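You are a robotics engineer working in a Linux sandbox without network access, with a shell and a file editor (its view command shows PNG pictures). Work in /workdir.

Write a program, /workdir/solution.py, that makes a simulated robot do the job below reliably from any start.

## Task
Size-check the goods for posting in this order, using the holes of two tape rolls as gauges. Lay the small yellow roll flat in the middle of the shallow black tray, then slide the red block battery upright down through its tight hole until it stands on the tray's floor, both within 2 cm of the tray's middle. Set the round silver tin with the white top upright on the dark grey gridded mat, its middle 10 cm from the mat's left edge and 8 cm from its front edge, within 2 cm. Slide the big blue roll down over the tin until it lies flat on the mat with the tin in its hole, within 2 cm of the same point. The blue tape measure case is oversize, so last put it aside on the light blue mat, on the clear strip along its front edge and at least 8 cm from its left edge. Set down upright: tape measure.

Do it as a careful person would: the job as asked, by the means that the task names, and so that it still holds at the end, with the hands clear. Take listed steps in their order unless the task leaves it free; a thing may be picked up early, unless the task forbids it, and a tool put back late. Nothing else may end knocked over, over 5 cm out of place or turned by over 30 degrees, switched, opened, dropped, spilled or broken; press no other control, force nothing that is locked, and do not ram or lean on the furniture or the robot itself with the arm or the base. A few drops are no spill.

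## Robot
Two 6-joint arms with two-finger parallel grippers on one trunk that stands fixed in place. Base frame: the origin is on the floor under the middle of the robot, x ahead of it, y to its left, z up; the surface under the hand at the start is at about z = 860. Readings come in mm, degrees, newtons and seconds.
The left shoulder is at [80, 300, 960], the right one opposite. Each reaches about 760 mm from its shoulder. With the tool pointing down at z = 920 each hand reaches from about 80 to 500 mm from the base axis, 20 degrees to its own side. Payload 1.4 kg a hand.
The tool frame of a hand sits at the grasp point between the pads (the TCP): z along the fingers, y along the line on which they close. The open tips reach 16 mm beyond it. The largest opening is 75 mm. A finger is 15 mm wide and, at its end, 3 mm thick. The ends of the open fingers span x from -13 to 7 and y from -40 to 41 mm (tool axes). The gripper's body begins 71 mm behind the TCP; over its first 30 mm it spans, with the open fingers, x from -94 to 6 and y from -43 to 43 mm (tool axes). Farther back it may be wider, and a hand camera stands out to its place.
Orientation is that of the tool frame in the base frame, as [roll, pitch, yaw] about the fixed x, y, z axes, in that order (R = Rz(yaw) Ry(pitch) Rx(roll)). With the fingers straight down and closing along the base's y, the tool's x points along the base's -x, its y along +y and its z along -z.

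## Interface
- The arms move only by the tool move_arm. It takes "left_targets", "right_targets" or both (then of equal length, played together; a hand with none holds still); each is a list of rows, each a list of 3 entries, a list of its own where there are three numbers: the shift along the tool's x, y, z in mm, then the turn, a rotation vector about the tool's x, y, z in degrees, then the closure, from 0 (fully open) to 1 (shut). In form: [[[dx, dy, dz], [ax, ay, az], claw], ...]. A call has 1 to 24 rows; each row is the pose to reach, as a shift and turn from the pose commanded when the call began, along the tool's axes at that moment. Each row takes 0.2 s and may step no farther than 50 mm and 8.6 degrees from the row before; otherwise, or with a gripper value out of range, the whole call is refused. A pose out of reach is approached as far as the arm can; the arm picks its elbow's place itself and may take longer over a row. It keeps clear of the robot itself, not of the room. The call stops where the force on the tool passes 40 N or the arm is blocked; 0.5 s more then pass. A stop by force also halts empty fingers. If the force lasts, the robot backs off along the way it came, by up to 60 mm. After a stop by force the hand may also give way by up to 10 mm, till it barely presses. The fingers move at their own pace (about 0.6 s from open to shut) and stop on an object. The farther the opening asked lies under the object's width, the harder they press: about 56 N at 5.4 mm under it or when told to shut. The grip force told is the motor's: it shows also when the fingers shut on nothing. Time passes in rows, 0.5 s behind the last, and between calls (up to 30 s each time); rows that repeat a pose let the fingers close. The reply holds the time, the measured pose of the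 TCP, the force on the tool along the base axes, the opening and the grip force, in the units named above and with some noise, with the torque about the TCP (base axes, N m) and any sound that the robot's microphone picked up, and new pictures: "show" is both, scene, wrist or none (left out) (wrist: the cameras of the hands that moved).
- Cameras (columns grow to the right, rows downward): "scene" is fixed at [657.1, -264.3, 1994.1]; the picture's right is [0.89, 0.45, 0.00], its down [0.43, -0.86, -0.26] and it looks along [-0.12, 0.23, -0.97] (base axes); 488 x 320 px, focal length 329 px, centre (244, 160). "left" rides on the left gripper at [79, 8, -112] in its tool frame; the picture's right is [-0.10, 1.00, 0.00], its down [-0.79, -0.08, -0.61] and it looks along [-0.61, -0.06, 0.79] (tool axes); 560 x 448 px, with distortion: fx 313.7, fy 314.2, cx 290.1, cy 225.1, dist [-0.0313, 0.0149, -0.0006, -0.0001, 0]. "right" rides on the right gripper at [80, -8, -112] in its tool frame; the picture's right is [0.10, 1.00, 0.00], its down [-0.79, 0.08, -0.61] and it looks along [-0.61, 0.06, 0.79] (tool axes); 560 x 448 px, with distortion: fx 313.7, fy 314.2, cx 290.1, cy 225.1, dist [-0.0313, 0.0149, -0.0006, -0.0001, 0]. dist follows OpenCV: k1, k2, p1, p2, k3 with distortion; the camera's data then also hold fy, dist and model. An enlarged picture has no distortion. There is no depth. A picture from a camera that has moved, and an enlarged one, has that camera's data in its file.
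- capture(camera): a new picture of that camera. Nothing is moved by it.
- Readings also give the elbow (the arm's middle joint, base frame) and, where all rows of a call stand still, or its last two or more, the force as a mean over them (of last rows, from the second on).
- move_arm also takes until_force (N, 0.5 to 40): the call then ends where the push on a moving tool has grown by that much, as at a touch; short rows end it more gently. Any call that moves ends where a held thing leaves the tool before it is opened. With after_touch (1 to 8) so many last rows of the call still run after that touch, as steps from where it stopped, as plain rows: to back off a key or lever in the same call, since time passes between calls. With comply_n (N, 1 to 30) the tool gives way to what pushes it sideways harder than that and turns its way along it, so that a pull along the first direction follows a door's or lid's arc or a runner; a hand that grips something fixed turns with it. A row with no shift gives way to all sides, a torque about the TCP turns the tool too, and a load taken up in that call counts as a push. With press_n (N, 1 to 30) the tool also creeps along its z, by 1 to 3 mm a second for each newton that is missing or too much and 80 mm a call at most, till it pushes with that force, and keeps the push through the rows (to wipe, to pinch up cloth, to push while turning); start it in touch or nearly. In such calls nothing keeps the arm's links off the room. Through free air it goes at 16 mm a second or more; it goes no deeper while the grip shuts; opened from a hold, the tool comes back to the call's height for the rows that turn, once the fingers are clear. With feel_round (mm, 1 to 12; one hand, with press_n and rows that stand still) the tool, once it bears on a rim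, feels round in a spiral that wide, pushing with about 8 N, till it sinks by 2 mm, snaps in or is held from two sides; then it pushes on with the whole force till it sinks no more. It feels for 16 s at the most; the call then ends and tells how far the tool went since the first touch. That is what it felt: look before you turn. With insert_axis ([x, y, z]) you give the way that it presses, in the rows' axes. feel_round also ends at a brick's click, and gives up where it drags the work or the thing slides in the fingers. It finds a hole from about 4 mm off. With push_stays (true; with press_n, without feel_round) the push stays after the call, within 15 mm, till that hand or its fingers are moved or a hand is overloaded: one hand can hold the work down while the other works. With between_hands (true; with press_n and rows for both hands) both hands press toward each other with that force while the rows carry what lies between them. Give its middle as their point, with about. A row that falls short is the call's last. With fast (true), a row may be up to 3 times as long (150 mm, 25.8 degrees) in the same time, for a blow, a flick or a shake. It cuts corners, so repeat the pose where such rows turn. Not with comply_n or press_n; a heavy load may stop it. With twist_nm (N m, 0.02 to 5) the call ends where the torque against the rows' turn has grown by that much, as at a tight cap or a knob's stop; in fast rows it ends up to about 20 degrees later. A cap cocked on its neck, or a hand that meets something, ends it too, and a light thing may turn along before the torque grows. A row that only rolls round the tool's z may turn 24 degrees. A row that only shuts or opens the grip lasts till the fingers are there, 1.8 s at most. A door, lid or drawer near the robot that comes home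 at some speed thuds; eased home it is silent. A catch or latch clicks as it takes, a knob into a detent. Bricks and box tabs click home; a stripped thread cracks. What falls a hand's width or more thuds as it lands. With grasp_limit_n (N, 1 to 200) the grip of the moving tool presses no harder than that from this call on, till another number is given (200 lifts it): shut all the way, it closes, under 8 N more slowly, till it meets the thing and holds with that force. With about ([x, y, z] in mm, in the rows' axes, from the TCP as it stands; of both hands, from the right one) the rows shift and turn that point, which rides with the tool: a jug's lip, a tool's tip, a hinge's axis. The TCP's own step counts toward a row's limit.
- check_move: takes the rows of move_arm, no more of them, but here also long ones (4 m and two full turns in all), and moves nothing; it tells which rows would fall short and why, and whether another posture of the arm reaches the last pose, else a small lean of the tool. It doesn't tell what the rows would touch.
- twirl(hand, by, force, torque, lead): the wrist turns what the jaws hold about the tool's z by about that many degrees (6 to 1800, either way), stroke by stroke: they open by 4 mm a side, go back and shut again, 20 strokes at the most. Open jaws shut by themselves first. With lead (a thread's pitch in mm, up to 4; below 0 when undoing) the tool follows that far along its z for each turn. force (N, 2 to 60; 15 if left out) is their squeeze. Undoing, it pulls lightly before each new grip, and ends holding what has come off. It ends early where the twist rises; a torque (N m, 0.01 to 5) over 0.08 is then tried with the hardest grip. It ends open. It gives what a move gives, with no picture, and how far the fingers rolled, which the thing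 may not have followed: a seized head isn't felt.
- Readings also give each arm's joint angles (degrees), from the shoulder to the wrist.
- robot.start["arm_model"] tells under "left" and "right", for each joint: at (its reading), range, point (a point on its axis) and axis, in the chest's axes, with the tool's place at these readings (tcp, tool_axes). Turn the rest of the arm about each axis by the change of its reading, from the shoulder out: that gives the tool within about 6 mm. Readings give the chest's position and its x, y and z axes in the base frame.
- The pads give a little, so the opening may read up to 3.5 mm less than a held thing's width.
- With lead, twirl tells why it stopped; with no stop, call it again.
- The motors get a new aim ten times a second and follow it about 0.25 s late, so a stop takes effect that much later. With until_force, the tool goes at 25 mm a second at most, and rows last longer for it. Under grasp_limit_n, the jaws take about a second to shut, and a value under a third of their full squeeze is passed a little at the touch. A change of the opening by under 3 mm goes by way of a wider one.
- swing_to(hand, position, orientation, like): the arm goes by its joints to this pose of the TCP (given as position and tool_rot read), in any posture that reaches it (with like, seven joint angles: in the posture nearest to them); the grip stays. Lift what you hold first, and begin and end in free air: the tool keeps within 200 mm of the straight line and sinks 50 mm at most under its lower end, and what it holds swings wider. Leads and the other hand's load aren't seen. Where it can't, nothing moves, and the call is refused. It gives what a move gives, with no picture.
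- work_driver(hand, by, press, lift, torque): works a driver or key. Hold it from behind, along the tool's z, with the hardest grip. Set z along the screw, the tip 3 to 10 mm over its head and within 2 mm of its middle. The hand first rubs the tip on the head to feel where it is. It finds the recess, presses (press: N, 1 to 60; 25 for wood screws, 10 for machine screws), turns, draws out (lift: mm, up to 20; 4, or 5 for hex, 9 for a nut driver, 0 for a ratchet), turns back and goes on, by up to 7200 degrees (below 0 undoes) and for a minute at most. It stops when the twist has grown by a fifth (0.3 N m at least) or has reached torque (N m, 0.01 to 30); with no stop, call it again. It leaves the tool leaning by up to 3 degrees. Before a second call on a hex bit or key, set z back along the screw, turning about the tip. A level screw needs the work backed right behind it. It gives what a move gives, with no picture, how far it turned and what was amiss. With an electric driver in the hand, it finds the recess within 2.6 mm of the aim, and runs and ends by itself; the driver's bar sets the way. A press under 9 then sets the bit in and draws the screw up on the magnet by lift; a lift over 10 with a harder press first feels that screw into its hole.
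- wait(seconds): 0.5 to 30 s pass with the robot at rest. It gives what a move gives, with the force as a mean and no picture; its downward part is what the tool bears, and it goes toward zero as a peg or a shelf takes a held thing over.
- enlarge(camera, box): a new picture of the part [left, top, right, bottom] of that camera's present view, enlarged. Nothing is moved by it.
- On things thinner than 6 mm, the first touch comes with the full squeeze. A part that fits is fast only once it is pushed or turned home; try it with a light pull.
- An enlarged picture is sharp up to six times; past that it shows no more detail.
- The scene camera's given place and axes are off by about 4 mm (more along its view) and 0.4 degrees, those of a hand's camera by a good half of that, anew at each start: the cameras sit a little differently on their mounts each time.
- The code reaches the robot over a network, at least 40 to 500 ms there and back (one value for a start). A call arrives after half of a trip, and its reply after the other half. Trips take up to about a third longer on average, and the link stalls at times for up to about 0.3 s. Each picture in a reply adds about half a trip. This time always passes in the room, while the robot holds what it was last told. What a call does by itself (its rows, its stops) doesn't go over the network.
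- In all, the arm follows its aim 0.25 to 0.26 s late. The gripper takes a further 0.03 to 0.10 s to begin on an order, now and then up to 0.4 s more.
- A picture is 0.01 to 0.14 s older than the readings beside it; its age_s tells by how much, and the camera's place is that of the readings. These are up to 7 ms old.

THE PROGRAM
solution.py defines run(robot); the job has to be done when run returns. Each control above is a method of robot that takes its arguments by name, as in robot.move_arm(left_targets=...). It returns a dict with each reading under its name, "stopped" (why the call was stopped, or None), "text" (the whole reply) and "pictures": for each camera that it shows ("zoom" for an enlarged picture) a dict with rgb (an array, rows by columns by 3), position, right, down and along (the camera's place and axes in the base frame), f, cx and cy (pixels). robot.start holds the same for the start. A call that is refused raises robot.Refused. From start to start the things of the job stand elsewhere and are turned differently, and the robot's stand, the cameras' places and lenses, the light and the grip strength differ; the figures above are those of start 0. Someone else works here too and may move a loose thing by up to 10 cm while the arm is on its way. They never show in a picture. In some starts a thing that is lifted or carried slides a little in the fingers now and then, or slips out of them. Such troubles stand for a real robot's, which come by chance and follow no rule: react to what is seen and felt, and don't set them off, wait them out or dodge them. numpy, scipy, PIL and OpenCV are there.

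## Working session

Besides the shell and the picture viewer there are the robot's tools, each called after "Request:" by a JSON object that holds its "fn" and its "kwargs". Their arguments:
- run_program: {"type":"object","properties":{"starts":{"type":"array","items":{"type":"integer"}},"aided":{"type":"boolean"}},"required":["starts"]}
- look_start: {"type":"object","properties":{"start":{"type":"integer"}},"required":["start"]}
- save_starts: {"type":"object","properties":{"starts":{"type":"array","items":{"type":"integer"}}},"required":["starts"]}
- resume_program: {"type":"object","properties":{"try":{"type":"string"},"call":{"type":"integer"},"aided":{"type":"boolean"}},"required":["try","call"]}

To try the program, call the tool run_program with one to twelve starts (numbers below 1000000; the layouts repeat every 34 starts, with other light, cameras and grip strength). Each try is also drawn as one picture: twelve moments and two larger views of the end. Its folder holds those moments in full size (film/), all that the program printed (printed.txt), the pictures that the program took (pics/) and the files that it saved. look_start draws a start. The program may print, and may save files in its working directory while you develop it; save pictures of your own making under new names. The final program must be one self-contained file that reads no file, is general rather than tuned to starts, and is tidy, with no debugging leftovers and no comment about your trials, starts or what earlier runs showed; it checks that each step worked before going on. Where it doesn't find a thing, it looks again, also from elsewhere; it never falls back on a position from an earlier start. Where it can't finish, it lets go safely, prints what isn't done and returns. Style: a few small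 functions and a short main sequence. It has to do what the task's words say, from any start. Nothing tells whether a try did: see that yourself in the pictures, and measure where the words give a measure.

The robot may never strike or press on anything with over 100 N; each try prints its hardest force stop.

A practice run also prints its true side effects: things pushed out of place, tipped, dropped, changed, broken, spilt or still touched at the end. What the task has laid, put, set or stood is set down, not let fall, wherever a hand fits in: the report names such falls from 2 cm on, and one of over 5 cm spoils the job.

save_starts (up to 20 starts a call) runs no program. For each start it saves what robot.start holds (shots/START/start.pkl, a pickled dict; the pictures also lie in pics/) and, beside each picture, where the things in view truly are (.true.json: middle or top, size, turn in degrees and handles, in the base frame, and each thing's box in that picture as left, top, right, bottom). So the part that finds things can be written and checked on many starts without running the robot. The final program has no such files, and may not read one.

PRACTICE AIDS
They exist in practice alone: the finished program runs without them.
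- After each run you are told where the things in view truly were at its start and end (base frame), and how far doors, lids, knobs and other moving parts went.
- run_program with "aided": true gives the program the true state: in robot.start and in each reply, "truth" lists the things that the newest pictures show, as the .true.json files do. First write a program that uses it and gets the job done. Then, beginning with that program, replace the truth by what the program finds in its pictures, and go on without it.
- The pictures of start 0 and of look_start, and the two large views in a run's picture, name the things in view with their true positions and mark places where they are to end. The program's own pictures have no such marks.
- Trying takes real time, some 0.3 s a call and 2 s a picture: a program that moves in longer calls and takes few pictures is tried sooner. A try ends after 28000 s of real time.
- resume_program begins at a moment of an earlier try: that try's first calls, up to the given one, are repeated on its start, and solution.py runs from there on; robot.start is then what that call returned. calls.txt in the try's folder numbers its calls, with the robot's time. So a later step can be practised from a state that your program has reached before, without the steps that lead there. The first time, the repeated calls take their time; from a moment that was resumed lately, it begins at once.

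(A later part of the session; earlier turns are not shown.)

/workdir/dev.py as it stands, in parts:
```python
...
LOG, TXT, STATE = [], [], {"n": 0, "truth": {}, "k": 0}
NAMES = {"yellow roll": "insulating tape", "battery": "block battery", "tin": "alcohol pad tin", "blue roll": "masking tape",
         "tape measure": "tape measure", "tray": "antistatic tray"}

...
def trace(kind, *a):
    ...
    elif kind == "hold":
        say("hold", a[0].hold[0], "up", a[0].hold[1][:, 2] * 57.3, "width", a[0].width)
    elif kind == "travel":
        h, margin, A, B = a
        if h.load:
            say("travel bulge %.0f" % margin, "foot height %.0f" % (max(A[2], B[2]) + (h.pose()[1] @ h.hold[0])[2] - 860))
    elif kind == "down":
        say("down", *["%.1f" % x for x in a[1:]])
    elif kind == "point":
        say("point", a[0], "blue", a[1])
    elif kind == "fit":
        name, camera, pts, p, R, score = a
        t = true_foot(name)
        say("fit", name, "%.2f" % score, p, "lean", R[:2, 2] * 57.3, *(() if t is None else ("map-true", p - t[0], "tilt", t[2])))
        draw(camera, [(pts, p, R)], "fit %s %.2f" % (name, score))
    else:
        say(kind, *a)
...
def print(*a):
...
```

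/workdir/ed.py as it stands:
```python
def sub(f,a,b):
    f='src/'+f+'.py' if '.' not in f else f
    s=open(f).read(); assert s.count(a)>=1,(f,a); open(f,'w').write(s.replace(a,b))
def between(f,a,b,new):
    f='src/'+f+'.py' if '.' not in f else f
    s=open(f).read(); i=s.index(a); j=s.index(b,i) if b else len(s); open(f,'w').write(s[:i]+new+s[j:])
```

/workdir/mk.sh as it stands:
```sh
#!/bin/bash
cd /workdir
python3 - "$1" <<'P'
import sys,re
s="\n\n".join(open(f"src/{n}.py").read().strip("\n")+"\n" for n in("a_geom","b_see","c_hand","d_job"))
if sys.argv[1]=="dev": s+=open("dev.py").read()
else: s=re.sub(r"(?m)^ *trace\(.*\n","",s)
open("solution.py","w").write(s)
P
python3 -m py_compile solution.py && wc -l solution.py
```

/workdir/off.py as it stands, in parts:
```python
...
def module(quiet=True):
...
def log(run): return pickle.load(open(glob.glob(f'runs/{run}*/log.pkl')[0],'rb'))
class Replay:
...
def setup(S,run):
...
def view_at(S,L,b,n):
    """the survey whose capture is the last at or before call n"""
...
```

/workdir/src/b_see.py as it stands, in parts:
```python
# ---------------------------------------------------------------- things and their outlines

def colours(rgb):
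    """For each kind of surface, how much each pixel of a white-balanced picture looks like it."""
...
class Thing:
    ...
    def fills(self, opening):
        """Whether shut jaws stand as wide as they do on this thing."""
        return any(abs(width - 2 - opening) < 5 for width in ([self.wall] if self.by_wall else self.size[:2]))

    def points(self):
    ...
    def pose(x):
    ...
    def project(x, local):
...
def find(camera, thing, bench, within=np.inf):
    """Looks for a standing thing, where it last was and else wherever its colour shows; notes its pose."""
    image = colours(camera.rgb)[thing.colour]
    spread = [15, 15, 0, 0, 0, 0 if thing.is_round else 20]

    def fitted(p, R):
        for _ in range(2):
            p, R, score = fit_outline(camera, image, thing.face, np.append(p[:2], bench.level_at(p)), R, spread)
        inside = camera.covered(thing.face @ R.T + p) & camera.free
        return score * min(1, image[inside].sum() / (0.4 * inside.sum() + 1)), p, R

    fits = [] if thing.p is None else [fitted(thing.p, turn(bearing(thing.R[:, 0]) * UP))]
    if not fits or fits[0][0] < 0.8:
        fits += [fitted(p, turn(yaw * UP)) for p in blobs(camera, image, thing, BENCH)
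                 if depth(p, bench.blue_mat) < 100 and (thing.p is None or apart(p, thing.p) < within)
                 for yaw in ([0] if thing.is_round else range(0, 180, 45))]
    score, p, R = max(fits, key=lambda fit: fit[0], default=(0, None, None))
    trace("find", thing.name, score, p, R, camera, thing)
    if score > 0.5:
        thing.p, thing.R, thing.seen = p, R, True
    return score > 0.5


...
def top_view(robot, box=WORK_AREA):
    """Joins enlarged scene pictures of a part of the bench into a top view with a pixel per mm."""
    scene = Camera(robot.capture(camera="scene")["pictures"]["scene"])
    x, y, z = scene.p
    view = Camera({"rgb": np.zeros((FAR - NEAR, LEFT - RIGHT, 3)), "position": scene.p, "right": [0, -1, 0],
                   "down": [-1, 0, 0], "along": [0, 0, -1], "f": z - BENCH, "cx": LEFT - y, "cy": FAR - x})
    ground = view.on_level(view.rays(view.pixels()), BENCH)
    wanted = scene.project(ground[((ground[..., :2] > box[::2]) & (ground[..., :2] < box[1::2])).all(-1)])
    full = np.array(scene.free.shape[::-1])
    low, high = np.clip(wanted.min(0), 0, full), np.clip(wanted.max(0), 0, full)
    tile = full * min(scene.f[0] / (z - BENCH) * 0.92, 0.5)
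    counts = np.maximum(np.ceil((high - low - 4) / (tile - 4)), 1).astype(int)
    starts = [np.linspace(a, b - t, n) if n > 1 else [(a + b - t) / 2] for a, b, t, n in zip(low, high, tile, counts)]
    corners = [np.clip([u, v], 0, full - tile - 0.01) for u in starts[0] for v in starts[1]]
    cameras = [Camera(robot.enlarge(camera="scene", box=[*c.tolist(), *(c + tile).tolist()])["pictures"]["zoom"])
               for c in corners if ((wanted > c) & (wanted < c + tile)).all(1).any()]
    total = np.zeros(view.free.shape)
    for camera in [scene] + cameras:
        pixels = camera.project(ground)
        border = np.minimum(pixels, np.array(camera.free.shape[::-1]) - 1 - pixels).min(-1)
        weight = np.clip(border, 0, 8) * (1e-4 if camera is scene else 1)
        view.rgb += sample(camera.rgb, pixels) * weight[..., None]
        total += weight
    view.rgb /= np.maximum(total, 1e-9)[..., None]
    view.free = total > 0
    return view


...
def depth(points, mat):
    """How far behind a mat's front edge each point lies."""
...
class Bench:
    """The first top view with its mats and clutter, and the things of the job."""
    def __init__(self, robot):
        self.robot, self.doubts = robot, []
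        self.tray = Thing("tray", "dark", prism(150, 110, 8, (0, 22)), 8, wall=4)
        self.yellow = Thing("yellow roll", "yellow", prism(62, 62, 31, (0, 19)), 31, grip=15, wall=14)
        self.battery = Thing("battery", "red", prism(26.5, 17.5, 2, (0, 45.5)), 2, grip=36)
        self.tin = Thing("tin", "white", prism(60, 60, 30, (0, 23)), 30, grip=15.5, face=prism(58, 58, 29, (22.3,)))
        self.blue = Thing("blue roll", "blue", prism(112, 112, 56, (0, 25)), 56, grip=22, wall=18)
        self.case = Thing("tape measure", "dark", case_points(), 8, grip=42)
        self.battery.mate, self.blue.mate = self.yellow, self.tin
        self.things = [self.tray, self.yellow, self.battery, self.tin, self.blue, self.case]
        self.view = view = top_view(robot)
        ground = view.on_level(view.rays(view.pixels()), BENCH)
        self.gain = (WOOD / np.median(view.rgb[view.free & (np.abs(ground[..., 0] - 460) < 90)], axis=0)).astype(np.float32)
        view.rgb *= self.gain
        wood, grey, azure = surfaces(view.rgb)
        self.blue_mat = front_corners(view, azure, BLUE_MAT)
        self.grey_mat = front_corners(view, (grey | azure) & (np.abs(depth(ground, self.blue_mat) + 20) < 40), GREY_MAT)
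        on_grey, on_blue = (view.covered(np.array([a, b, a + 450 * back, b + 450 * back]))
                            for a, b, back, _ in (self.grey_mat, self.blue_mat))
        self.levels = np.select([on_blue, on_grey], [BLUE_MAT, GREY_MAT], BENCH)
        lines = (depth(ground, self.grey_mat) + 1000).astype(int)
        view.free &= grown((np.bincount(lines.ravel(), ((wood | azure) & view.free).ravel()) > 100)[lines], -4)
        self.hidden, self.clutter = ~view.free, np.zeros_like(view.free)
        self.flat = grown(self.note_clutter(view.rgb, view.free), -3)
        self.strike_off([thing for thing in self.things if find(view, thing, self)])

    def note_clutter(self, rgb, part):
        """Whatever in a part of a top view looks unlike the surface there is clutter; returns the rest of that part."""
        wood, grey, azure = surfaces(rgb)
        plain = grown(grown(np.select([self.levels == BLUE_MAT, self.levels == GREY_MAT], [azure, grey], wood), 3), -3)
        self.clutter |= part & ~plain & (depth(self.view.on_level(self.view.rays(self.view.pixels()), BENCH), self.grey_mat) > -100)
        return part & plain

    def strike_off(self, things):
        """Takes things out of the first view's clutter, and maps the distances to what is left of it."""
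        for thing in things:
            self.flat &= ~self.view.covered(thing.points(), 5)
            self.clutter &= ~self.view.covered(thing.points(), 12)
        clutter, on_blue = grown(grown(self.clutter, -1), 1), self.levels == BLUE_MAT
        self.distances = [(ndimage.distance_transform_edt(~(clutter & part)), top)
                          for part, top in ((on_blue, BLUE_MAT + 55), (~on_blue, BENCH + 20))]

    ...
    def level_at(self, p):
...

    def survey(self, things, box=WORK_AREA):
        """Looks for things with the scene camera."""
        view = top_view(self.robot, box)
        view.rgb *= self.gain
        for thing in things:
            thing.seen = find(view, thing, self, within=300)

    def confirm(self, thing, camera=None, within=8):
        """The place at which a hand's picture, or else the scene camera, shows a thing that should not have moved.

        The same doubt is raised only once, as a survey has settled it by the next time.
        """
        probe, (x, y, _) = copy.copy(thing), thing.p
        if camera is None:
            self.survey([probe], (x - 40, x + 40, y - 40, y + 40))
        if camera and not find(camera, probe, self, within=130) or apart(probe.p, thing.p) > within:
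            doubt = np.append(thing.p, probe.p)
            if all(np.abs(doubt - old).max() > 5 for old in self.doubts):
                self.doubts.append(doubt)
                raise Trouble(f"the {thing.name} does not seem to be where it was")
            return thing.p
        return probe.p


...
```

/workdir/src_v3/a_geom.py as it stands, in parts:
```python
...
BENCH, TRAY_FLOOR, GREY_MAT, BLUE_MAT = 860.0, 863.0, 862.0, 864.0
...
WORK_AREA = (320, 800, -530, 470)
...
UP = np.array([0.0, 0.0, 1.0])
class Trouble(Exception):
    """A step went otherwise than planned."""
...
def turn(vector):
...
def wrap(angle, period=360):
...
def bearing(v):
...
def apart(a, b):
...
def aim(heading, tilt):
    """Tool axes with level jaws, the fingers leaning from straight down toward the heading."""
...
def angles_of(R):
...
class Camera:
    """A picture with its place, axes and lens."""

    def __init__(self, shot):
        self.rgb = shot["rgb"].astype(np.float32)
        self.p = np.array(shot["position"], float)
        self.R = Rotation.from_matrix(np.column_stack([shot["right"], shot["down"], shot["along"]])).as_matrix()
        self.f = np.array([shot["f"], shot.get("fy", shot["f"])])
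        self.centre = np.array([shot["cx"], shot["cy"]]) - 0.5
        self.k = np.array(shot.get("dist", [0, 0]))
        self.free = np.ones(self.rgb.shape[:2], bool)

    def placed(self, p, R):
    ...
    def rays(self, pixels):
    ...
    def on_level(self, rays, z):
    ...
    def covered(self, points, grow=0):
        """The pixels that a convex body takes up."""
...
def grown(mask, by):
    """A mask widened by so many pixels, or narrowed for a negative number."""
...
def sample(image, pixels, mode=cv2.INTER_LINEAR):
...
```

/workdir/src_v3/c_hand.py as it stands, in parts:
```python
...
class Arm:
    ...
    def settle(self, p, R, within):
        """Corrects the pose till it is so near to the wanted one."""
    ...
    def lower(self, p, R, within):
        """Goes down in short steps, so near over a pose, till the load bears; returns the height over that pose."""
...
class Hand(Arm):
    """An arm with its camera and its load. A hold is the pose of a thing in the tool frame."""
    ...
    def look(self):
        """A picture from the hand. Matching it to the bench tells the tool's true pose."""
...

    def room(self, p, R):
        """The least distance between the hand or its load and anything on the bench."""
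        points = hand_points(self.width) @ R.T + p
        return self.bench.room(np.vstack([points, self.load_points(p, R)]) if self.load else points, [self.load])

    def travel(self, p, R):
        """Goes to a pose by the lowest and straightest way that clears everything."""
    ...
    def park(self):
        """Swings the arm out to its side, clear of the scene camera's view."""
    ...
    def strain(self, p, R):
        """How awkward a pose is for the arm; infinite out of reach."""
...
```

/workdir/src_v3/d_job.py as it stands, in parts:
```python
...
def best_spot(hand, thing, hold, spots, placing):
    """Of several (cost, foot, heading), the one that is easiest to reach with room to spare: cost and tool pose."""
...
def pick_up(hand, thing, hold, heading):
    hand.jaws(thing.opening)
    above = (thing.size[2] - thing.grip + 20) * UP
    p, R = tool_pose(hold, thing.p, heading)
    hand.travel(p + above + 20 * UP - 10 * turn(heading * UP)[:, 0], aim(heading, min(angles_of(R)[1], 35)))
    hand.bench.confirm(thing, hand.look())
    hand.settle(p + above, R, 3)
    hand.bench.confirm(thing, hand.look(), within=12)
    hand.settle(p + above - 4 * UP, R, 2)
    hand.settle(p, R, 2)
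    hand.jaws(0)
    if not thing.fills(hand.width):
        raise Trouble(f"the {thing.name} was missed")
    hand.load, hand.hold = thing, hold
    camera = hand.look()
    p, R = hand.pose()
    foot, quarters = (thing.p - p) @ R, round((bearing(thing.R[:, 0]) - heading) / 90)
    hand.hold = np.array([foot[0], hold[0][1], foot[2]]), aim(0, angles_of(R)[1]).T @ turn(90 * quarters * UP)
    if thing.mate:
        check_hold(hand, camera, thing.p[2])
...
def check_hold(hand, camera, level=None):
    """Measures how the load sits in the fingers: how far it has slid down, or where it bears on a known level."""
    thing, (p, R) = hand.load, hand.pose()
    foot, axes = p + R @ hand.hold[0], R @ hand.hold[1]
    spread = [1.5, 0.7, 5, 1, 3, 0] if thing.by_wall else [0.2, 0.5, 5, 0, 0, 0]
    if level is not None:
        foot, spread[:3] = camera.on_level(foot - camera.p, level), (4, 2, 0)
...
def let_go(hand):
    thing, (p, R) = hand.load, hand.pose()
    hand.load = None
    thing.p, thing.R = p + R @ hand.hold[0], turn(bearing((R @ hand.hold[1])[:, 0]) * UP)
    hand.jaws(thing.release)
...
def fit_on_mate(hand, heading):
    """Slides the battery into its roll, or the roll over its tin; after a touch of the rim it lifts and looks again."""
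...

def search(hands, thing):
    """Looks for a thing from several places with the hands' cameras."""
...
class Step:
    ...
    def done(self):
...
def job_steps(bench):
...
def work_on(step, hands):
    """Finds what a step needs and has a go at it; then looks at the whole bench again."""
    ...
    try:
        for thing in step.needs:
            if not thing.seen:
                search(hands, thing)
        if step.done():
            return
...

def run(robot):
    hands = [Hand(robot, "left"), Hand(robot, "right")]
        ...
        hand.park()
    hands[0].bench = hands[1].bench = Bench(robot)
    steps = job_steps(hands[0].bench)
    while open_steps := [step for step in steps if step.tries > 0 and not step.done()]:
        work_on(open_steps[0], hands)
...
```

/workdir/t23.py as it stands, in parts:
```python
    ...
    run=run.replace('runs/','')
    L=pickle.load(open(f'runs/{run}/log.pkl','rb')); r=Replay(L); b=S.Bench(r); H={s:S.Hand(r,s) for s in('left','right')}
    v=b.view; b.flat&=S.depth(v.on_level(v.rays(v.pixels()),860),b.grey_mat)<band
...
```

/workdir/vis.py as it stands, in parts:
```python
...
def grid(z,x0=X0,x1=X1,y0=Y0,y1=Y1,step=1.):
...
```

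```bash
cd /workdir; python3 - <<'P'
from ed import *
sub('b_see','''        ground = view.on_level(view.rays(view.pixels()), BENCH)
        self.gain''','''        self.ground = ground = view.on_level(view.rays(view.pixels()), BENCH)
        self.gain''')
sub('b_see','depth(self.view.on_level(self.view.rays(self.view.pixels()), BENCH), self.grey_mat) > -100','depth(self.ground, self.grey_mat) > -100')
sub('b_see','''    def strike_off(self, things):''','''    def hidden_round(self, place, radius):
        """What the scene camera does not see of a place's surroundings."""
        return self.hidden & (np.linalg.norm(self.ground - place, axis=-1) < radius)

    def fill_in(self, camera, part):
        """Adds the clutter that a hand's picture shows in a part of the top view."""
        pixels = camera.project(np.dstack([self.ground[..., :2], self.levels]))
        self.note_clutter(sample(camera.rgb, pixels), part & (sample(camera.free, pixels) > 0.99))
        self.strike_off([])

    def strike_off(self, things):''')
between('b_see','    def survey(self','    def confirm(','''    def survey(self, things, box=WORK_AREA):
        """Looks for things with the scene camera; where it has no view, what a hand has seen still counts."""
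        view = top_view(self.robot, box)
        view.rgb *= self.gain
        view.free &= ~self.hidden
        for thing in things:
            thing.seen = find(view, thing, self, within=300) or thing.seen and self.hidden_round(thing.p, thing.radius).any()

''')
between('d_job','def search(hands','# ------','''def picture_of(hands, place):
    """A picture of a place on the bench from the nearer hand."""
    hand = min(hands, key=lambda hand: apart(hand.pivots[0], place))
    way, reach = bearing(place - hand.pivots[0]), np.clip(apart(place, hand.pivots[0]) - 130, 320, 460)
    hand.travel(np.append(hand.pivots[0][:2], 990) + reach * turn(way * UP)[:, 0], aim(way, 20))
    camera = hand.look()
    hand.park()
    return camera


def search(hands, things):
    """Looks for lost things with the hands' cameras: where they last were, then all along the bench."""
    bench = hands[0].bench
    places = [thing.p for thing in things if thing.p is not None and not thing.seen]
    for place in places + [np.array([500, y, BENCH]) for y in (-450, -100, 100, 450)]:
        if lost := [thing for thing in things if not thing.seen]:
            camera = picture_of(hands, place)
            bench.strike_off([thing for thing in lost if find(camera, thing, bench)])


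''')
sub('d_job','''        for thing in step.needs:
            if not thing.seen:
                search(hands, thing)
''','''        search(hands, step.needs)
''')
sub('d_job','hand.load, hand.hold = thing, hold','hand.load, hand.hold, thing.seen = thing, hold, False')
P
cat > t24.py <<'P'
from off import *
S=module(); L,b,H=setup(S,'013_start21'); h=H[1]
for tilt in (10,15,20,25):
  print(tilt,[(r,round(h.strain(np.append(h.pivots[0][:2],990)+r*S.turn(15*S.UP)[:,0],S.aim(15,tilt)))) if h.strain(np.append(h.pivots[0][:2],990)+r*S.turn(15*S.UP)[:,0],S.aim(15,tilt))<1e9 else (r,'inf') for r in (320,380,420,440,460,480,500)])
P
python3 t24.py; for r in 013_start9 013_start16 013_start17 013_start21 012_start11; do grep -B3 "tin does not seem" runs/$r/trace.txt | grep -v locate | cut -c1-130; done
```

```text
10 [(320, 0), (380, 0), (420, 5), (440, 49), (460, 157), (480, 285), (500, 399)]
15 [(320, 0), (380, 0), (420, 0), (440, 4), (460, 36), (480, 159), (500, 271)]
20 [(320, 0), (380, 0), (420, 0), (440, 0), (460, 2), (480, 28), (500, 143)]
25 [(320, 0), (380, 0), (420, 0), (440, 0), (460, 0), (480, 1), (500, 20)]
  86 look left fix shift [  0.8 -14.7   2.1] twist [-0.  -1.7  0.5]
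  86 find tin 0.93 [527.9 361.  860. ] 0 map-true [  0.9 -18.    0. ] yaw 144.0 tilt 0
  86 PRINT the tin does not seem to be where it was
  91 look left fix shift [-11.6  -3.7  -4. ] twist [ 0.2  1.  -0.1]
  91 find tin 0.83 [460.3 261.5 860. ] 0 map-true [-12.7  -3.5   0. ] yaw 171.0 tilt 0
  91 PRINT the tin does not seem to be where it was
  95 look left fix shift [-0.7 -0.3 16.1] twist [-2.7 -6.4 -4.8]
  95 find tin 0.87 [470.6 201.7 860. ] 0 map-true [4.6 2.7 0. ] yaw 104.0 tilt 0
  95 PRINT the tin does not seem to be where it was
  94 look left fix shift [-7.3  0.8 -1.3] twist [ 0.9  1.4 -2.9]
  94 find tin 0.85 [472.6 371.4 860. ] 0 map-true [-3.4 -0.6  0. ] yaw 174.0 tilt 0
  94 PRINT the tin does not seem to be where it was
 100 look left fix shift [-0.4  5.1  0.7] twist [-0.1  0.6  3.6]
 100 find tin 0.88 [551.1 454.9 860. ] 0 map-true [6.1 5.9 0. ] yaw -49.0 tilt 0
 100 PRINT the tin does not seem to be where it was
```

```bash
cd /workdir; for r in 013_start9 013_start16 013_start17 013_start21 012_start11; do echo $r;  grep -B16 "tin does not seem" runs/$r/trace.txt | grep "find tin\|plan" | cut -c1-130; grep -m1 "find tin" runs/$r/trace.txt | cut -c1-120; done; grep -h "PRINT" runs/01[23]*/trace.txt | cut -c12- | sort | uniq -c | sort -rn | cut -c1-120
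```

```text
013_start9
  83 plan tin [(21.0, 'l', 50, -15), (27.0, 'l', 55, -15), (37.0, 'l', 45, -15)]
  86 find tin 0.93 [527.9 361.  860. ] 0 map-true [  0.9 -18.    0. ] yaw 144.0 tilt 0
  11 find tin 1.00 [571.7 300.1 860. ] 0 map-true [  1.7 -15.9   0. ] yaw 143.0 tilt 0
013_start16
  88 plan tin [(7.0, 'l', 35, 4), (8.0, 'l', 40, 4), (13.0, 'l', 45, 4)]
  91 find tin 0.83 [460.3 261.5 860. ] 0 map-true [-12.7  -3.5   0. ] yaw 171.0 tilt 0
  13 find tin 1.00 [508.7 332.5 860. ] 0 map-true [-11.3  -4.5   0. ] yaw 170.0 tilt 0
013_start17
  92 plan tin [(9.0, 'l', 40, -6), (13.0, 'l', 45, -6), (20.0, 'l', 50, -6)]
  95 find tin 0.87 [470.6 201.7 860. ] 0 map-true [4.6 2.7 0. ] yaw 104.0 tilt 0
  13 find tin 0.98 [498.8 252.8 860. ] 0 map-true [4.8 1.8 0. ] yaw 103.0 tilt 0
013_start21
  91 plan tin [(126.0, 'l', 40, -1), (129.0, 'l', 35, -1), (142.0, 'l', 30, -1)]
  94 find tin 0.85 [472.6 371.4 860. ] 0 map-true [-3.4 -0.6  0. ] yaw 174.0 tilt 0
  14 find tin 0.99 [501.9 294.2 860. ] 0 map-true [-4.1  0.2  0. ] yaw 175.0 tilt 0
012_start11
  97 plan tin [(19.0, 'l', 50, 11), (25.0, 'l', 55, 11), (45.0, 'l', 45, 11)]
 100 find tin 0.88 [551.1 454.9 860. ] 0 map-true [6.1 5.9 0. ] yaw -49.0 tilt 0
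  13 find tin 0.99 [553.8 396.  860. ] 0 map-true [4.8 6.  0. ] yaw -45.0 tilt 0
     35 the right hand is held up
     15 the tape measure was missed
     15 all things are in place
      6 the tin does not seem to be where it was
      6 the tape measure does not seem to be where it was
      5 not in place: tape measure
      1 the right arm was stopped: stopped in row 18 (right hand): the held thing left the tool; the commanded pose is n
      1 the right arm was stopped: stopped in row 1 (right hand): the held thing left the tool; the commanded pose is no
      1 the left arm was stopped: stopped in row 1 (left hand): the held thing left the tool; the commanded pose is now 
      1 the blue roll does not seem to be where it was
```

```bash
cd /workdir; python3 - <<'P'
from ed import *
between('d_job','def set_down(','def clear_hand','''def stand(hand, p, R):
    """Lowers the load onto a flat place. If it has slid and bears too soon to get there, it is lifted a little first."""
    for _ in range(3):
        hand.look()
        height = hand.lower(p, R, 4)
        if apart(hand.pose()[0], p) < 6:
            return
        hand.settle(p + (height + 15) * UP, R, 4)
    raise Trouble(f"the {hand.load.name} does not get to its place")


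def set_down(hand, spots, guide=None):
    """Carries the load to the best of some spots, which may lie in or round a guide, and lets go once it bears."""
    thing = hand.load
    _, p, R = best_spot(hand, thing, hand.hold, spots, placing=True)
    if p is None:
        raise Trouble(f"the place of the {thing.name} is out of reach")
    hand.travel(p + (guide.size[2] + 11 if guide else 18) * UP, R)
    if guide and guide is not hand.bench.yellow:
        hand.bench.confirm(guide)
    if guide and thing.mate:
        fit_on_mate(hand, angles_of(R)[0])
        guide.seen = False
    else:
        stand(hand, p, R)
    let_go(hand)


''')
P
cat > t25.py <<'P'
from off import *
import cv2
S=module(); V=[]; W=[]
def smooth(rgb,n=15):
    g=cv2.GaussianBlur(rgb[...,1],(0,0),0.7)+8; disc=cv2.getStructuringElement(cv2.MORPH_ELLIPSE,(n,n))
    small=cv2.getStructuringElement(cv2.MORPH_ELLIPSE,(5,5))
    lines=g/cv2.morphologyEx(g,cv2.MORPH_OPEN,small)-1
    return cv2.morphologyEx(lines,cv2.MORPH_CLOSE,disc), cv2.morphologyEx(g,cv2.MORPH_CLOSE,disc)
for run,n in (('013_start15',257),('013_start12',260),('013_start9',999),('013_start23',999),('013_start18',999),('012_start5',999)):
    L,b,H=setup(S,run); v,T=view_at(S,L,b,n); del L
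    t=T['tape measure']; c=v.project(np.array(t['centre'])).astype(int)
    cut=lambda im: cv2.resize(np.clip(im[c[1]-70:c[1]+70,c[0]-70:c[0]+100],0,255).astype(np.uint8),None,fx=1.5,fy=1.5,interpolation=cv2.INTER_CUBIC)
    s,cl=smooth(v.rgb)
    V.append(np.vstack([cut(v.rgb[:,:,::-1]*1.3),cut(np.dstack([s*600]*3)),cut(np.dstack([cl*1.3]*3))]))
    m=(b.levels==862)&b.flat; print(run,'mat lines',np.percentile(s[m],[2,10,50]).round(2).tolist(),'closed',np.percentile(cl[m],[2,10,50]))
cv2.imwrite('v/a.png',np.hstack(V))
P
python3 t25.py
```

```text
013_start15 mat lines [0.01, 0.03, 0.23] closed [ 79.3  96.2 113.3]
013_start12 mat lines [0.01, 0.03, 0.16] closed [ 79.2  91.8 108.7]
013_start9 mat lines [0.0, 0.01, 0.12] closed [ 83.1  90.8 109.7]
013_start23 mat lines [0.01, 0.03, 0.17] closed [ 78.7  92.8 114.1]
013_start18 mat lines [0.01, 0.04, 0.24] closed [ 87.   95.8 111.1]
012_start5 mat lines [0.01, 0.02, 0.17] closed [ 72.8  89.2 105.1]
```

View /workdir/v/a.png

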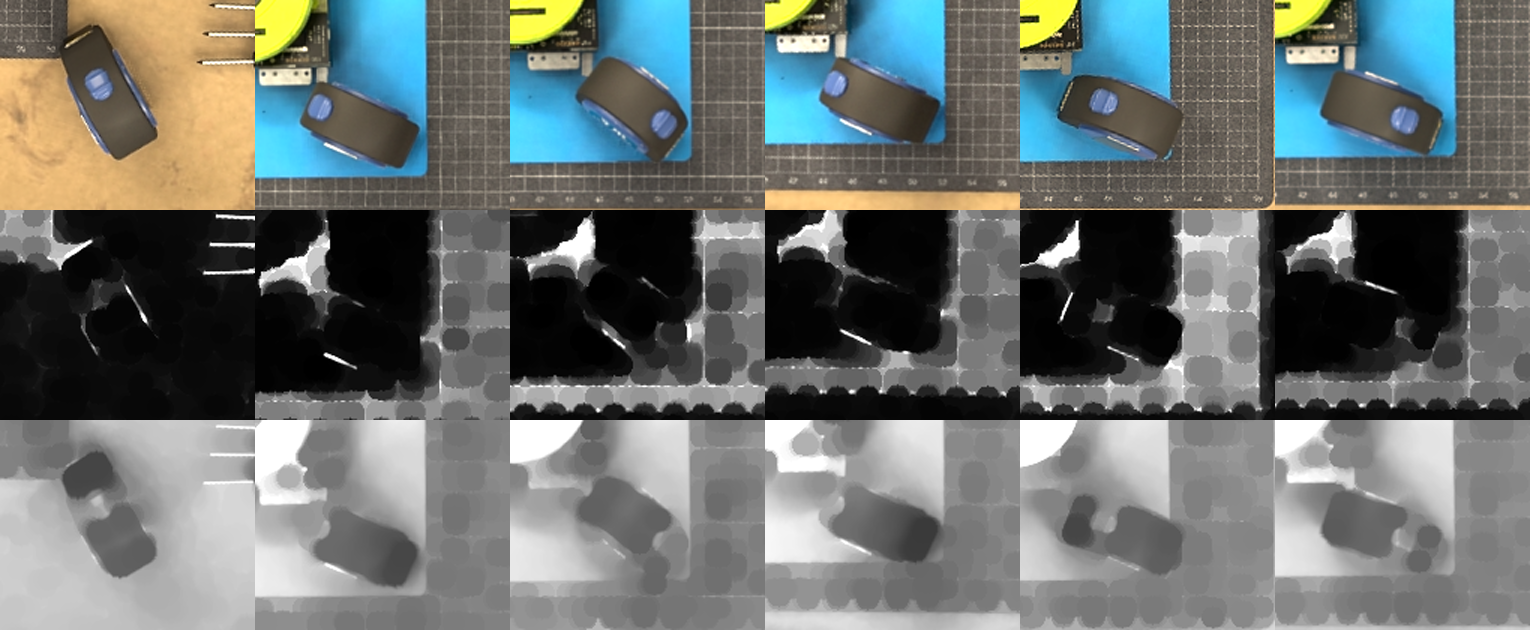

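```bash
cd /workdir; cat > t25.py <<'P'
from off import *
import cv2
S=module(); V=[]; W=[]; keep=[]
for run,n in (('013_start15',257),('013_start12',260),('013_start9',999),('013_start23',999),('013_start18',999),('012_start5',999)):
    L,b,H=setup(S,run); v,T=view_at(S,L,b,n); del L
    t=T['tape measure']; c=v.project(np.array(t['centre'])).astype(int)
    if run[-2:]!='15':
        S.find(v,b.case,b); m=cv2.GaussianBlur(v.covered(b.case.points(),-1).astype(np.float32),(0,0),.8)
        d=(-25,68); m2=np.roll(m,d,(0,1)); src=np.roll(v.rgb,d,(0,1)); src[S.colours(src)['azure']>.2]=55
        v.rgb=b.view.rgb*(1-.6*cv2.GaussianBlur(m2,(0,0),9))[...,None]+np.random.randn(*src.shape)*1.5
        v.rgb=(v.rgb*(1-m2[...,None])+src*m2[...,None]).astype(np.float32); c=c+[68,-25]
    cut=lambda im: cv2.resize(np.clip(im[c[1]-70:c[1]+70,c[0]-85:c[0]+85],0,255).astype(np.uint8),None,fx=1.5,fy=1.5,interpolation=cv2.INTER_CUBIC)
    def fine(rgb):
        g=cv2.GaussianBlur(np.log(rgb.mean(-1)+12),(0,0),0.8); return np.clip(g-cv2.medianBlur(g,5),-.06,.06)
    old,new=fine(b.view.rgb),fine(v.rgb)
    still=np.clip(cv2.GaussianBlur(old*new,(0,0),3)/(cv2.GaussianBlur(old*old,(0,0),3)+1e-5),0,1)
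    hue=lambda rgb: np.log((lambda x:x[...,0]/x[...,2])(cv2.GaussianBlur(rgb,(0,0),1.5)+4))
    dh=hue(v.rgb)-hue(b.view.rgb)
    V.append(np.vstack([cut(v.rgb[:,:,::-1]*1.3),cut(np.dstack([still*255]*3)),cut(np.dstack([dh*800+128]*3))]))
cv2.imwrite('v/a.png',np.hstack(V))
P
python3 t25.py
```

```text
(no output)
```

View /workdir/v/a.png

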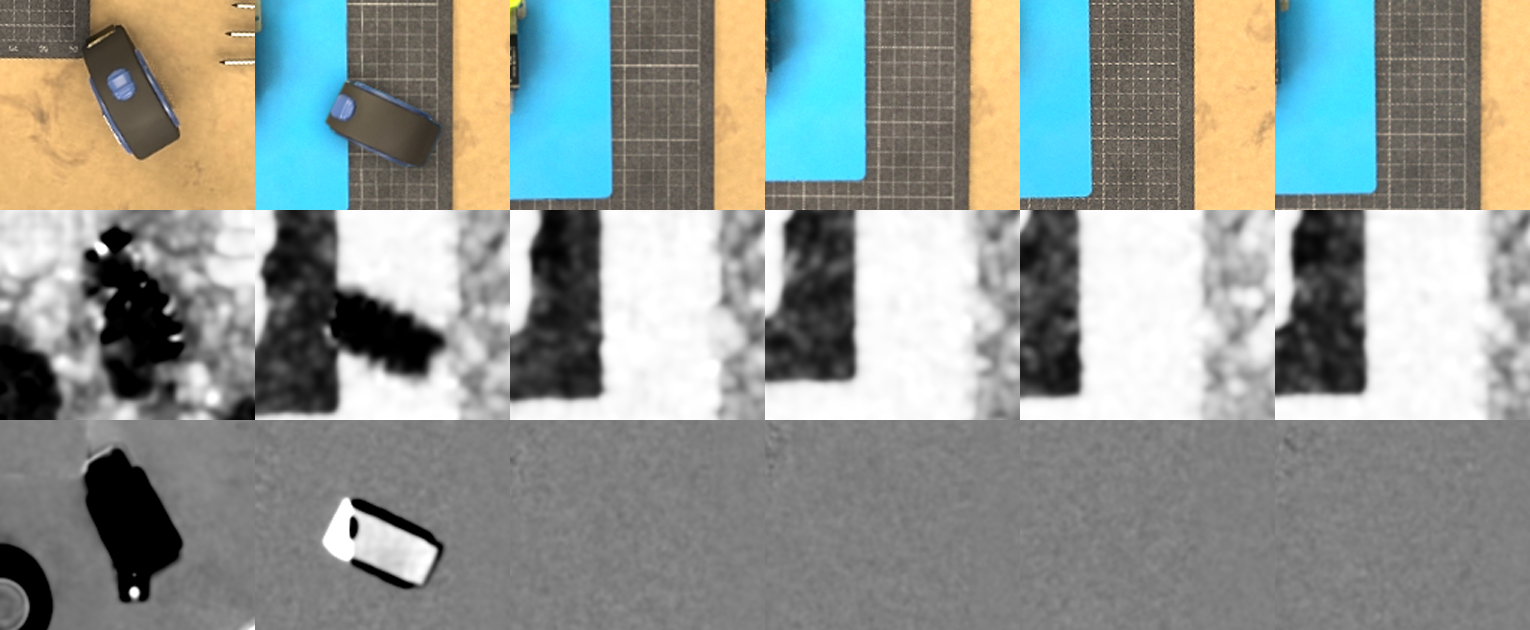

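```bash
cd /workdir; python3 - <<'P'
from ed import *
sub('a_geom','''        self.free = np.ones(self.rgb.shape[:2], bool)
''','''        self.free, self.bare = np.ones(self.rgb.shape[:2], bool), 0
''')
sub('a_geom','"""A picture with its place, axes and lens."""','"""A picture with its place, axes and lens; free is where nothing is in the way, bare where it shows a mat."""')
sub('b_see','''    image = colours(camera.rgb)[thing.colour]
    spread = [15''','''    image = colours(camera.rgb)[thing.colour] * (1 - camera.bare)
    for other in bench.things:
        if other is not thing and other.name != thing.name and other.colour == thing.colour and other.seen:
            image[camera.covered(other.points(), 2)] = 0
    spread = [15''')
sub('b_see','other is not thing and other.name != thing.name','other.name != thing.name')
sub('b_see','''(thing.p is None or apart(p, thing.p) < within)''','''(thing.p is None or apart(p, thing.p) < within and bench.is_vacant(p, thing))''')
sub('b_see','''    def hidden_round(self''','''    def is_vacant(self, p, thing):
        return self.clutter[self.view.covered(thing.body + p)].sum() < 0.3 * thing.size[0] * thing.size[1]

    def bare_mat(self, view):
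        """Where a top view still shows the grey mat's grid."""
        greys = (cv2.GaussianBlur(np.log(rgb.mean(-1) + 12), (0, 0), 0.8) for rgb in (self.view.rgb, view.rgb))
        old, new = (np.clip(grey - cv2.medianBlur(grey, 5), -0.06, 0.06) for grey in greys)
        share = cv2.GaussianBlur(old * new, (0, 0), 3) / (cv2.GaussianBlur(old * old, (0, 0), 3) + 1e-6)
        return np.clip(1.6 * share - 0.3, 0, 1) * grown(self.levels == GREY_MAT, 3)

    def hidden_round(self''')
sub('b_see','''        view.free &= ~self.hidden
''','''        view.free &= ~self.hidden
        view.bare = self.bare_mat(view)
''')
sub('b_see','''        self.flat = grown(self.note_clutter(view.rgb, view.free), -3)
''','''        self.flat, view.bare = grown(self.note_clutter(view.rgb, view.free), -3), self.bare_mat(view)
''')
sub('b_see','''        return any(abs(width - 2 - opening) < 5 for width in ([self.wall] if self.by_wall else self.size[:2]))''',
'''        widths = [self.wall] if self.by_wall else self.size[:2] if self.symmetry == 90 else self.size[1:2]
        return any(abs(width - 2 - opening) < 5 for width in widths)''')
sub('d_job','''    hands[0].bench = hands[1].bench = Bench(robot)
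    steps = job_steps(hands[0].bench)
''','''    hands[0].bench = hands[1].bench = bench = Bench(robot)
    unseen = bench.hidden_round(bench.blue_mat[1], 150)
    if unseen.any():
        bench.fill_in(picture_of(hands, bench.blue_mat[1]), unseen)
        trace("fill", bench)
    steps = job_steps(bench)
''')
sub('dev.py','''    elif kind == "point":''','''    elif kind == "fill":
        b = a[0]
        im = np.clip(b.view.rgb, 0, 255).astype(np.uint8)[:, :, ::-1].copy()
        im[b.hidden] //= 2
        im[b.clutter] = im[b.clutter] // 2 + np.uint8([0, 0, 100])
        cv2.imwrite("fill.jpg", im[:400, 400:1000])
    elif kind == "point":''')
P
cat > t26.py <<'P'
# refinds every thing in every full survey of runs, from a stale place; compares with truth
from off import *
NAMES = {"yellow roll": "insulating tape", "battery": "block battery", "tin": "alcohol pad tin", "blue roll": "masking tape","tape measure": "tape measure", "tray": "antistatic tray"}
S=module(); got={}; S.trace=lambda k,*a: got.update({a[0]:a[1]}) if k=='find' else None
for run in sys.argv[1:]:
    run=run.replace('runs/','')
    L=pickle.load(open(f'runs/{run}/log.pkl','rb')); b=S.Bench(Replay(L)); first=dict(got)
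    T0={}
    for e in L:
        T0.update({t['name']:t for t in e[3].get('truth') or [] if 'centre' in t})
        if e[0]=='capture': break
    off=b.tray.p[:2]-T0['antistatic tray']['centre'][:2]; P0={t.name:(t.p,t.R) for t in b.things}
    v,T=view_at(S,L,b,{'013_start15':257,'013_start20':268}.get(run,9999)); del L
    v.free&=~b.hidden; v.bare=b.bare_mat(v); out=''
    for t in b.things:
        ok=S.find(v,t,b); u=T.get(NAMES[t.name])
        out+=' %s %.2f/%.2f'%(t.name[:3],first[t.name],got[t.name])+('/%.0f'%S.apart(t.p[:2]-off,u['centre']) if ok and u else '/--')+('/%d'%S.wrap(S.bearing(t.R[:,0])-u['yaw'],180) if ok and u and t is b.case else '')
    print(run[4:],out,flush=True)
P
python3 t26.py runs/012_* runs/013_*
```

```text
start11  tra 1.00/1.00/-- yel 1.00/0.97/0 bat 0.81/0.80/0 tin 0.99/0.99/3 blu 1.00/1.00/2 tap 0.94/0.82/2/0
start14  tra 1.00/1.00/-- yel 1.00/0.99/1 bat 0.99/0.80/1 tin 0.97/0.97/1 blu 1.00/1.00/0 tap 0.88/0.78/2/1
start22  tra 1.00/1.00/-- yel 1.00/0.98/1 bat 0.97/0.84/1 tin 1.00/0.95/2 blu 1.00/1.00/1 tap 0.84/0.69/3/-1
start5  tra 1.00/1.00/-- yel 1.00/0.96/1 bat 0.84/0.65/2 tin 0.98/1.00/1 blu 1.00/1.00/2 tap 0.83/0.46/--
start6  tra 1.00/1.00/-- yel 1.00/1.00/0 bat 0.96/0.76/1 tin 0.98/1.00/1 blu 1.00/1.00/0 tap 0.82/0.88/1/0
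start7  tra 1.00/1.00/-- yel 1.00/0.99/1 bat 0.79/0.71/2 tin 0.83/1.00/5 blu 0.99/1.00/4 tap 0.91/0.85/2/0
start8  tra 1.00/1.00/-- yel 1.00/0.99/1 bat 0.93/0.75/2 tin 0.99/0.98/5 blu 1.00/1.00/5 tap 0.91/0.29/--
start9  tra 1.00/1.00/-- yel 1.00/0.98/1 bat 0.96/0.69/2 tin 1.00/0.90/4 blu 0.98/1.00/4 tap 0.81/0.61/10/-2
start12  tra 1.00/1.00/-- yel 1.00/0.99/0 bat 0.94/0.82/0 tin 0.94/1.00/2 blu 1.00/1.00/1 tap 0.77/0.87/2/-1
start15  tra 1.00/1.00/-- yel 1.00/0.99/1 bat 0.88/0.71/2 tin 0.99/0.96/3 blu 1.00/1.00/4 tap 0.97/0.93/5/0
start16  tra 1.00/1.00/-- yel 0.99/0.98/1 bat 0.92/0.80/1 tin 1.00/1.00/2 blu 1.00/1.00/2 tap 0.97/0.89/2/1
start17  tra 1.00/1.00/-- yel 1.00/0.99/1 bat 0.80/0.61/3 tin 0.98/0.98/1 blu 1.00/1.00/1 tap 0.75/0.92/0/0
start18  tra 1.00/1.00/-- yel 1.00/1.00/1 bat 0.95/0.80/2 tin 0.95/0.95/0 blu 1.00/0.96/1 tap 0.85/0.95/1/0
start19  tra 1.00/1.00/-- yel 1.00/1.00/1 bat 0.93/0.73/1 tin 0.89/0.99/2 blu 1.00/1.00/2 tap 0.95/0.88/2/0
start20  tra 1.00/1.00/-- yel 1.00/0.99/0 bat 0.96/0.72/1 tin 0.96/0.99/1 blu 1.00/1.00/0 tap 0.88/0.53/17/-83
start21  tra 1.00/1.00/-- yel 1.00/0.99/0 bat 0.86/0.59/3 tin 0.99/1.00/2 blu 1.00/1.00/1 tap 0.91/0.90/1/0
start23  tra 1.00/1.00/-- yel 0.99/0.99/1 bat 0.90/0.59/2 tin 0.93/1.00/4 blu 0.95/1.00/3 tap 0.77/0.85/2/-1
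start24  tra 0.98/0.98/-- yel 1.00/0.98/1 bat 0.87/0.68/2 tin 0.95/0.96/2 blu 1.00/1.00/2 tap 0.79/0.33/--
start25  tra 1.00/0.99/-- yel 0.99/0.97/1 bat 0.95/0.74/0 tin 1.00/0.99/3 blu 1.00/0.98/3 tap 0.91/0.83/3/2
start9  tra 1.00/1.00/-- yel 1.00/0.98/1 bat 0.96/0.72/1 tin 1.00/1.00/5 blu 0.98/1.00/4 tap 0.81/0.42/--
```

```bash
cd /workdir; python3 - <<'P'
from ed import *
sub('b_see','''    def bare_mat(self, view):
        """Where a top view still shows the grey mat's grid."""''','''    def unchanged(self, view, part):
        """Where in a part of a top view the first view's fine pattern still shows."""''')
sub('b_see','grown(self.levels == GREY_MAT, 3)','grown(part, 3)')
sub('b_see','view.bare = self.bare_mat(view)','view.backdrop = self.unchanged(view, (self.levels == GREY_MAT) | self.clutter)')
sub('b_see','self.flat, view.bare = grown(self.note_clutter(view.rgb, view.free), -3), self.bare_mat(view)','self.flat, view.backdrop = grown(self.note_clutter(view.rgb, view.free), -3), self.levels == GREY_MAT')
sub('b_see','camera.bare','camera.backdrop')
sub('a_geom','self.bare','self.backdrop')
sub('a_geom','free is where nothing is in the way, bare where it shows a mat.','free is where nothing is in the way, backdrop where no thing is.')
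sub('d_job','''        if lost := [thing for thing in things if not thing.seen]:
            camera = picture_of(hands, place)
            bench.strike_off([thing for thing in lost if find(camera, thing, bench)])
''','''        if not all(thing.seen for thing in things):
            camera = picture_of(hands, place)
            bench.strike_off([thing for thing in bench.things if not thing.seen and find(camera, thing, bench)])
''')
sub('d_job','''    thing, (p, R) = hand.load, hand.pose()
    hand.load = None
    thing.p, thing.R = p + R @ hand.hold[0], turn(bearing((R @ hand.hold[1])[:, 0]) * UP)
    hand.jaws''','''    thing, (p, R) = hand.load, hand.pose()
    hand.unload()
    hand.jaws''')
sub('d_job','''                hand.load = None
                if hand.width''','''                hand.unload()
                if hand.width''')
sub('c_hand','''    def room(self, p, R):''','''    def unload(self):
        """Notes that the load has left the hand here."""
        if self.load:
            p, R = self.pose()
            foot = p + R @ self.hold[0]
            self.load.p = np.append(foot[:2], self.bench.level_at(foot))
            self.load.R, self.load = turn(bearing((R @ self.hold[1])[:, 0]) * UP), None

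    def room(self, p, R):''')
between('d_job','def run(robot)',None,'''def map_bench(robot, hands):
    """Parks the hands and maps the bench; a hand looks at the tape measure's place if the scene camera cannot."""
    for _ in range(3):
        try:
            for hand in hands:
                hand.park()
            hands[0].bench = hands[1].bench = bench = Bench(robot)
            unseen = bench.hidden_round(bench.blue_mat[1], 150)
            if unseen.any():
                bench.fill_in(picture_of(hands, bench.blue_mat[1]), unseen)
                trace("fill", bench)
            return bench
        except Trouble as trouble:
            print(trouble)


def run(robot):
    hands = [Hand(robot, "left"), Hand(robot, "right")]
    bench = map_bench(robot, hands)
    if bench is None:
        return print("nothing is done: the bench could not be mapped")
    steps = job_steps(bench)
    while open_steps := [step for step in steps if step.tries > 0 and not step.done()]:
        work_on(open_steps[0], hands)
    undone = [step.thing.name for step in steps if not step.done()]
    print("not in place: " + ", ".join(undone) if undone else "all things are in place")
''')
sub('t26.py','v.bare=b.bare_mat(v)','v.backdrop=b.unchanged(v,(b.levels==862)|b.clutter)')
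P
python3 t26.py runs/012_start{5,8,9} runs/013_start{24,9,20,15,21} | sed 's/tra.*tap/tap/'; ./mk.sh dev
```

```text
start5  tap 0.83/0.86/2/0
start8  tap 0.91/0.84/2/0
start9  tap 0.81/0.61/10/-2
start24  tap 0.79/0.88/2/0
start9  tap 0.81/0.78/2/-1
start20  tap 0.88/0.53/17/-83
start15  tap 0.97/0.93/5/0
start21  tap 0.91/0.90/1/0
1201 solution.py
```

```bash
cd /workdir; ./mk.sh dev
```

```text
1201 solution.py
```

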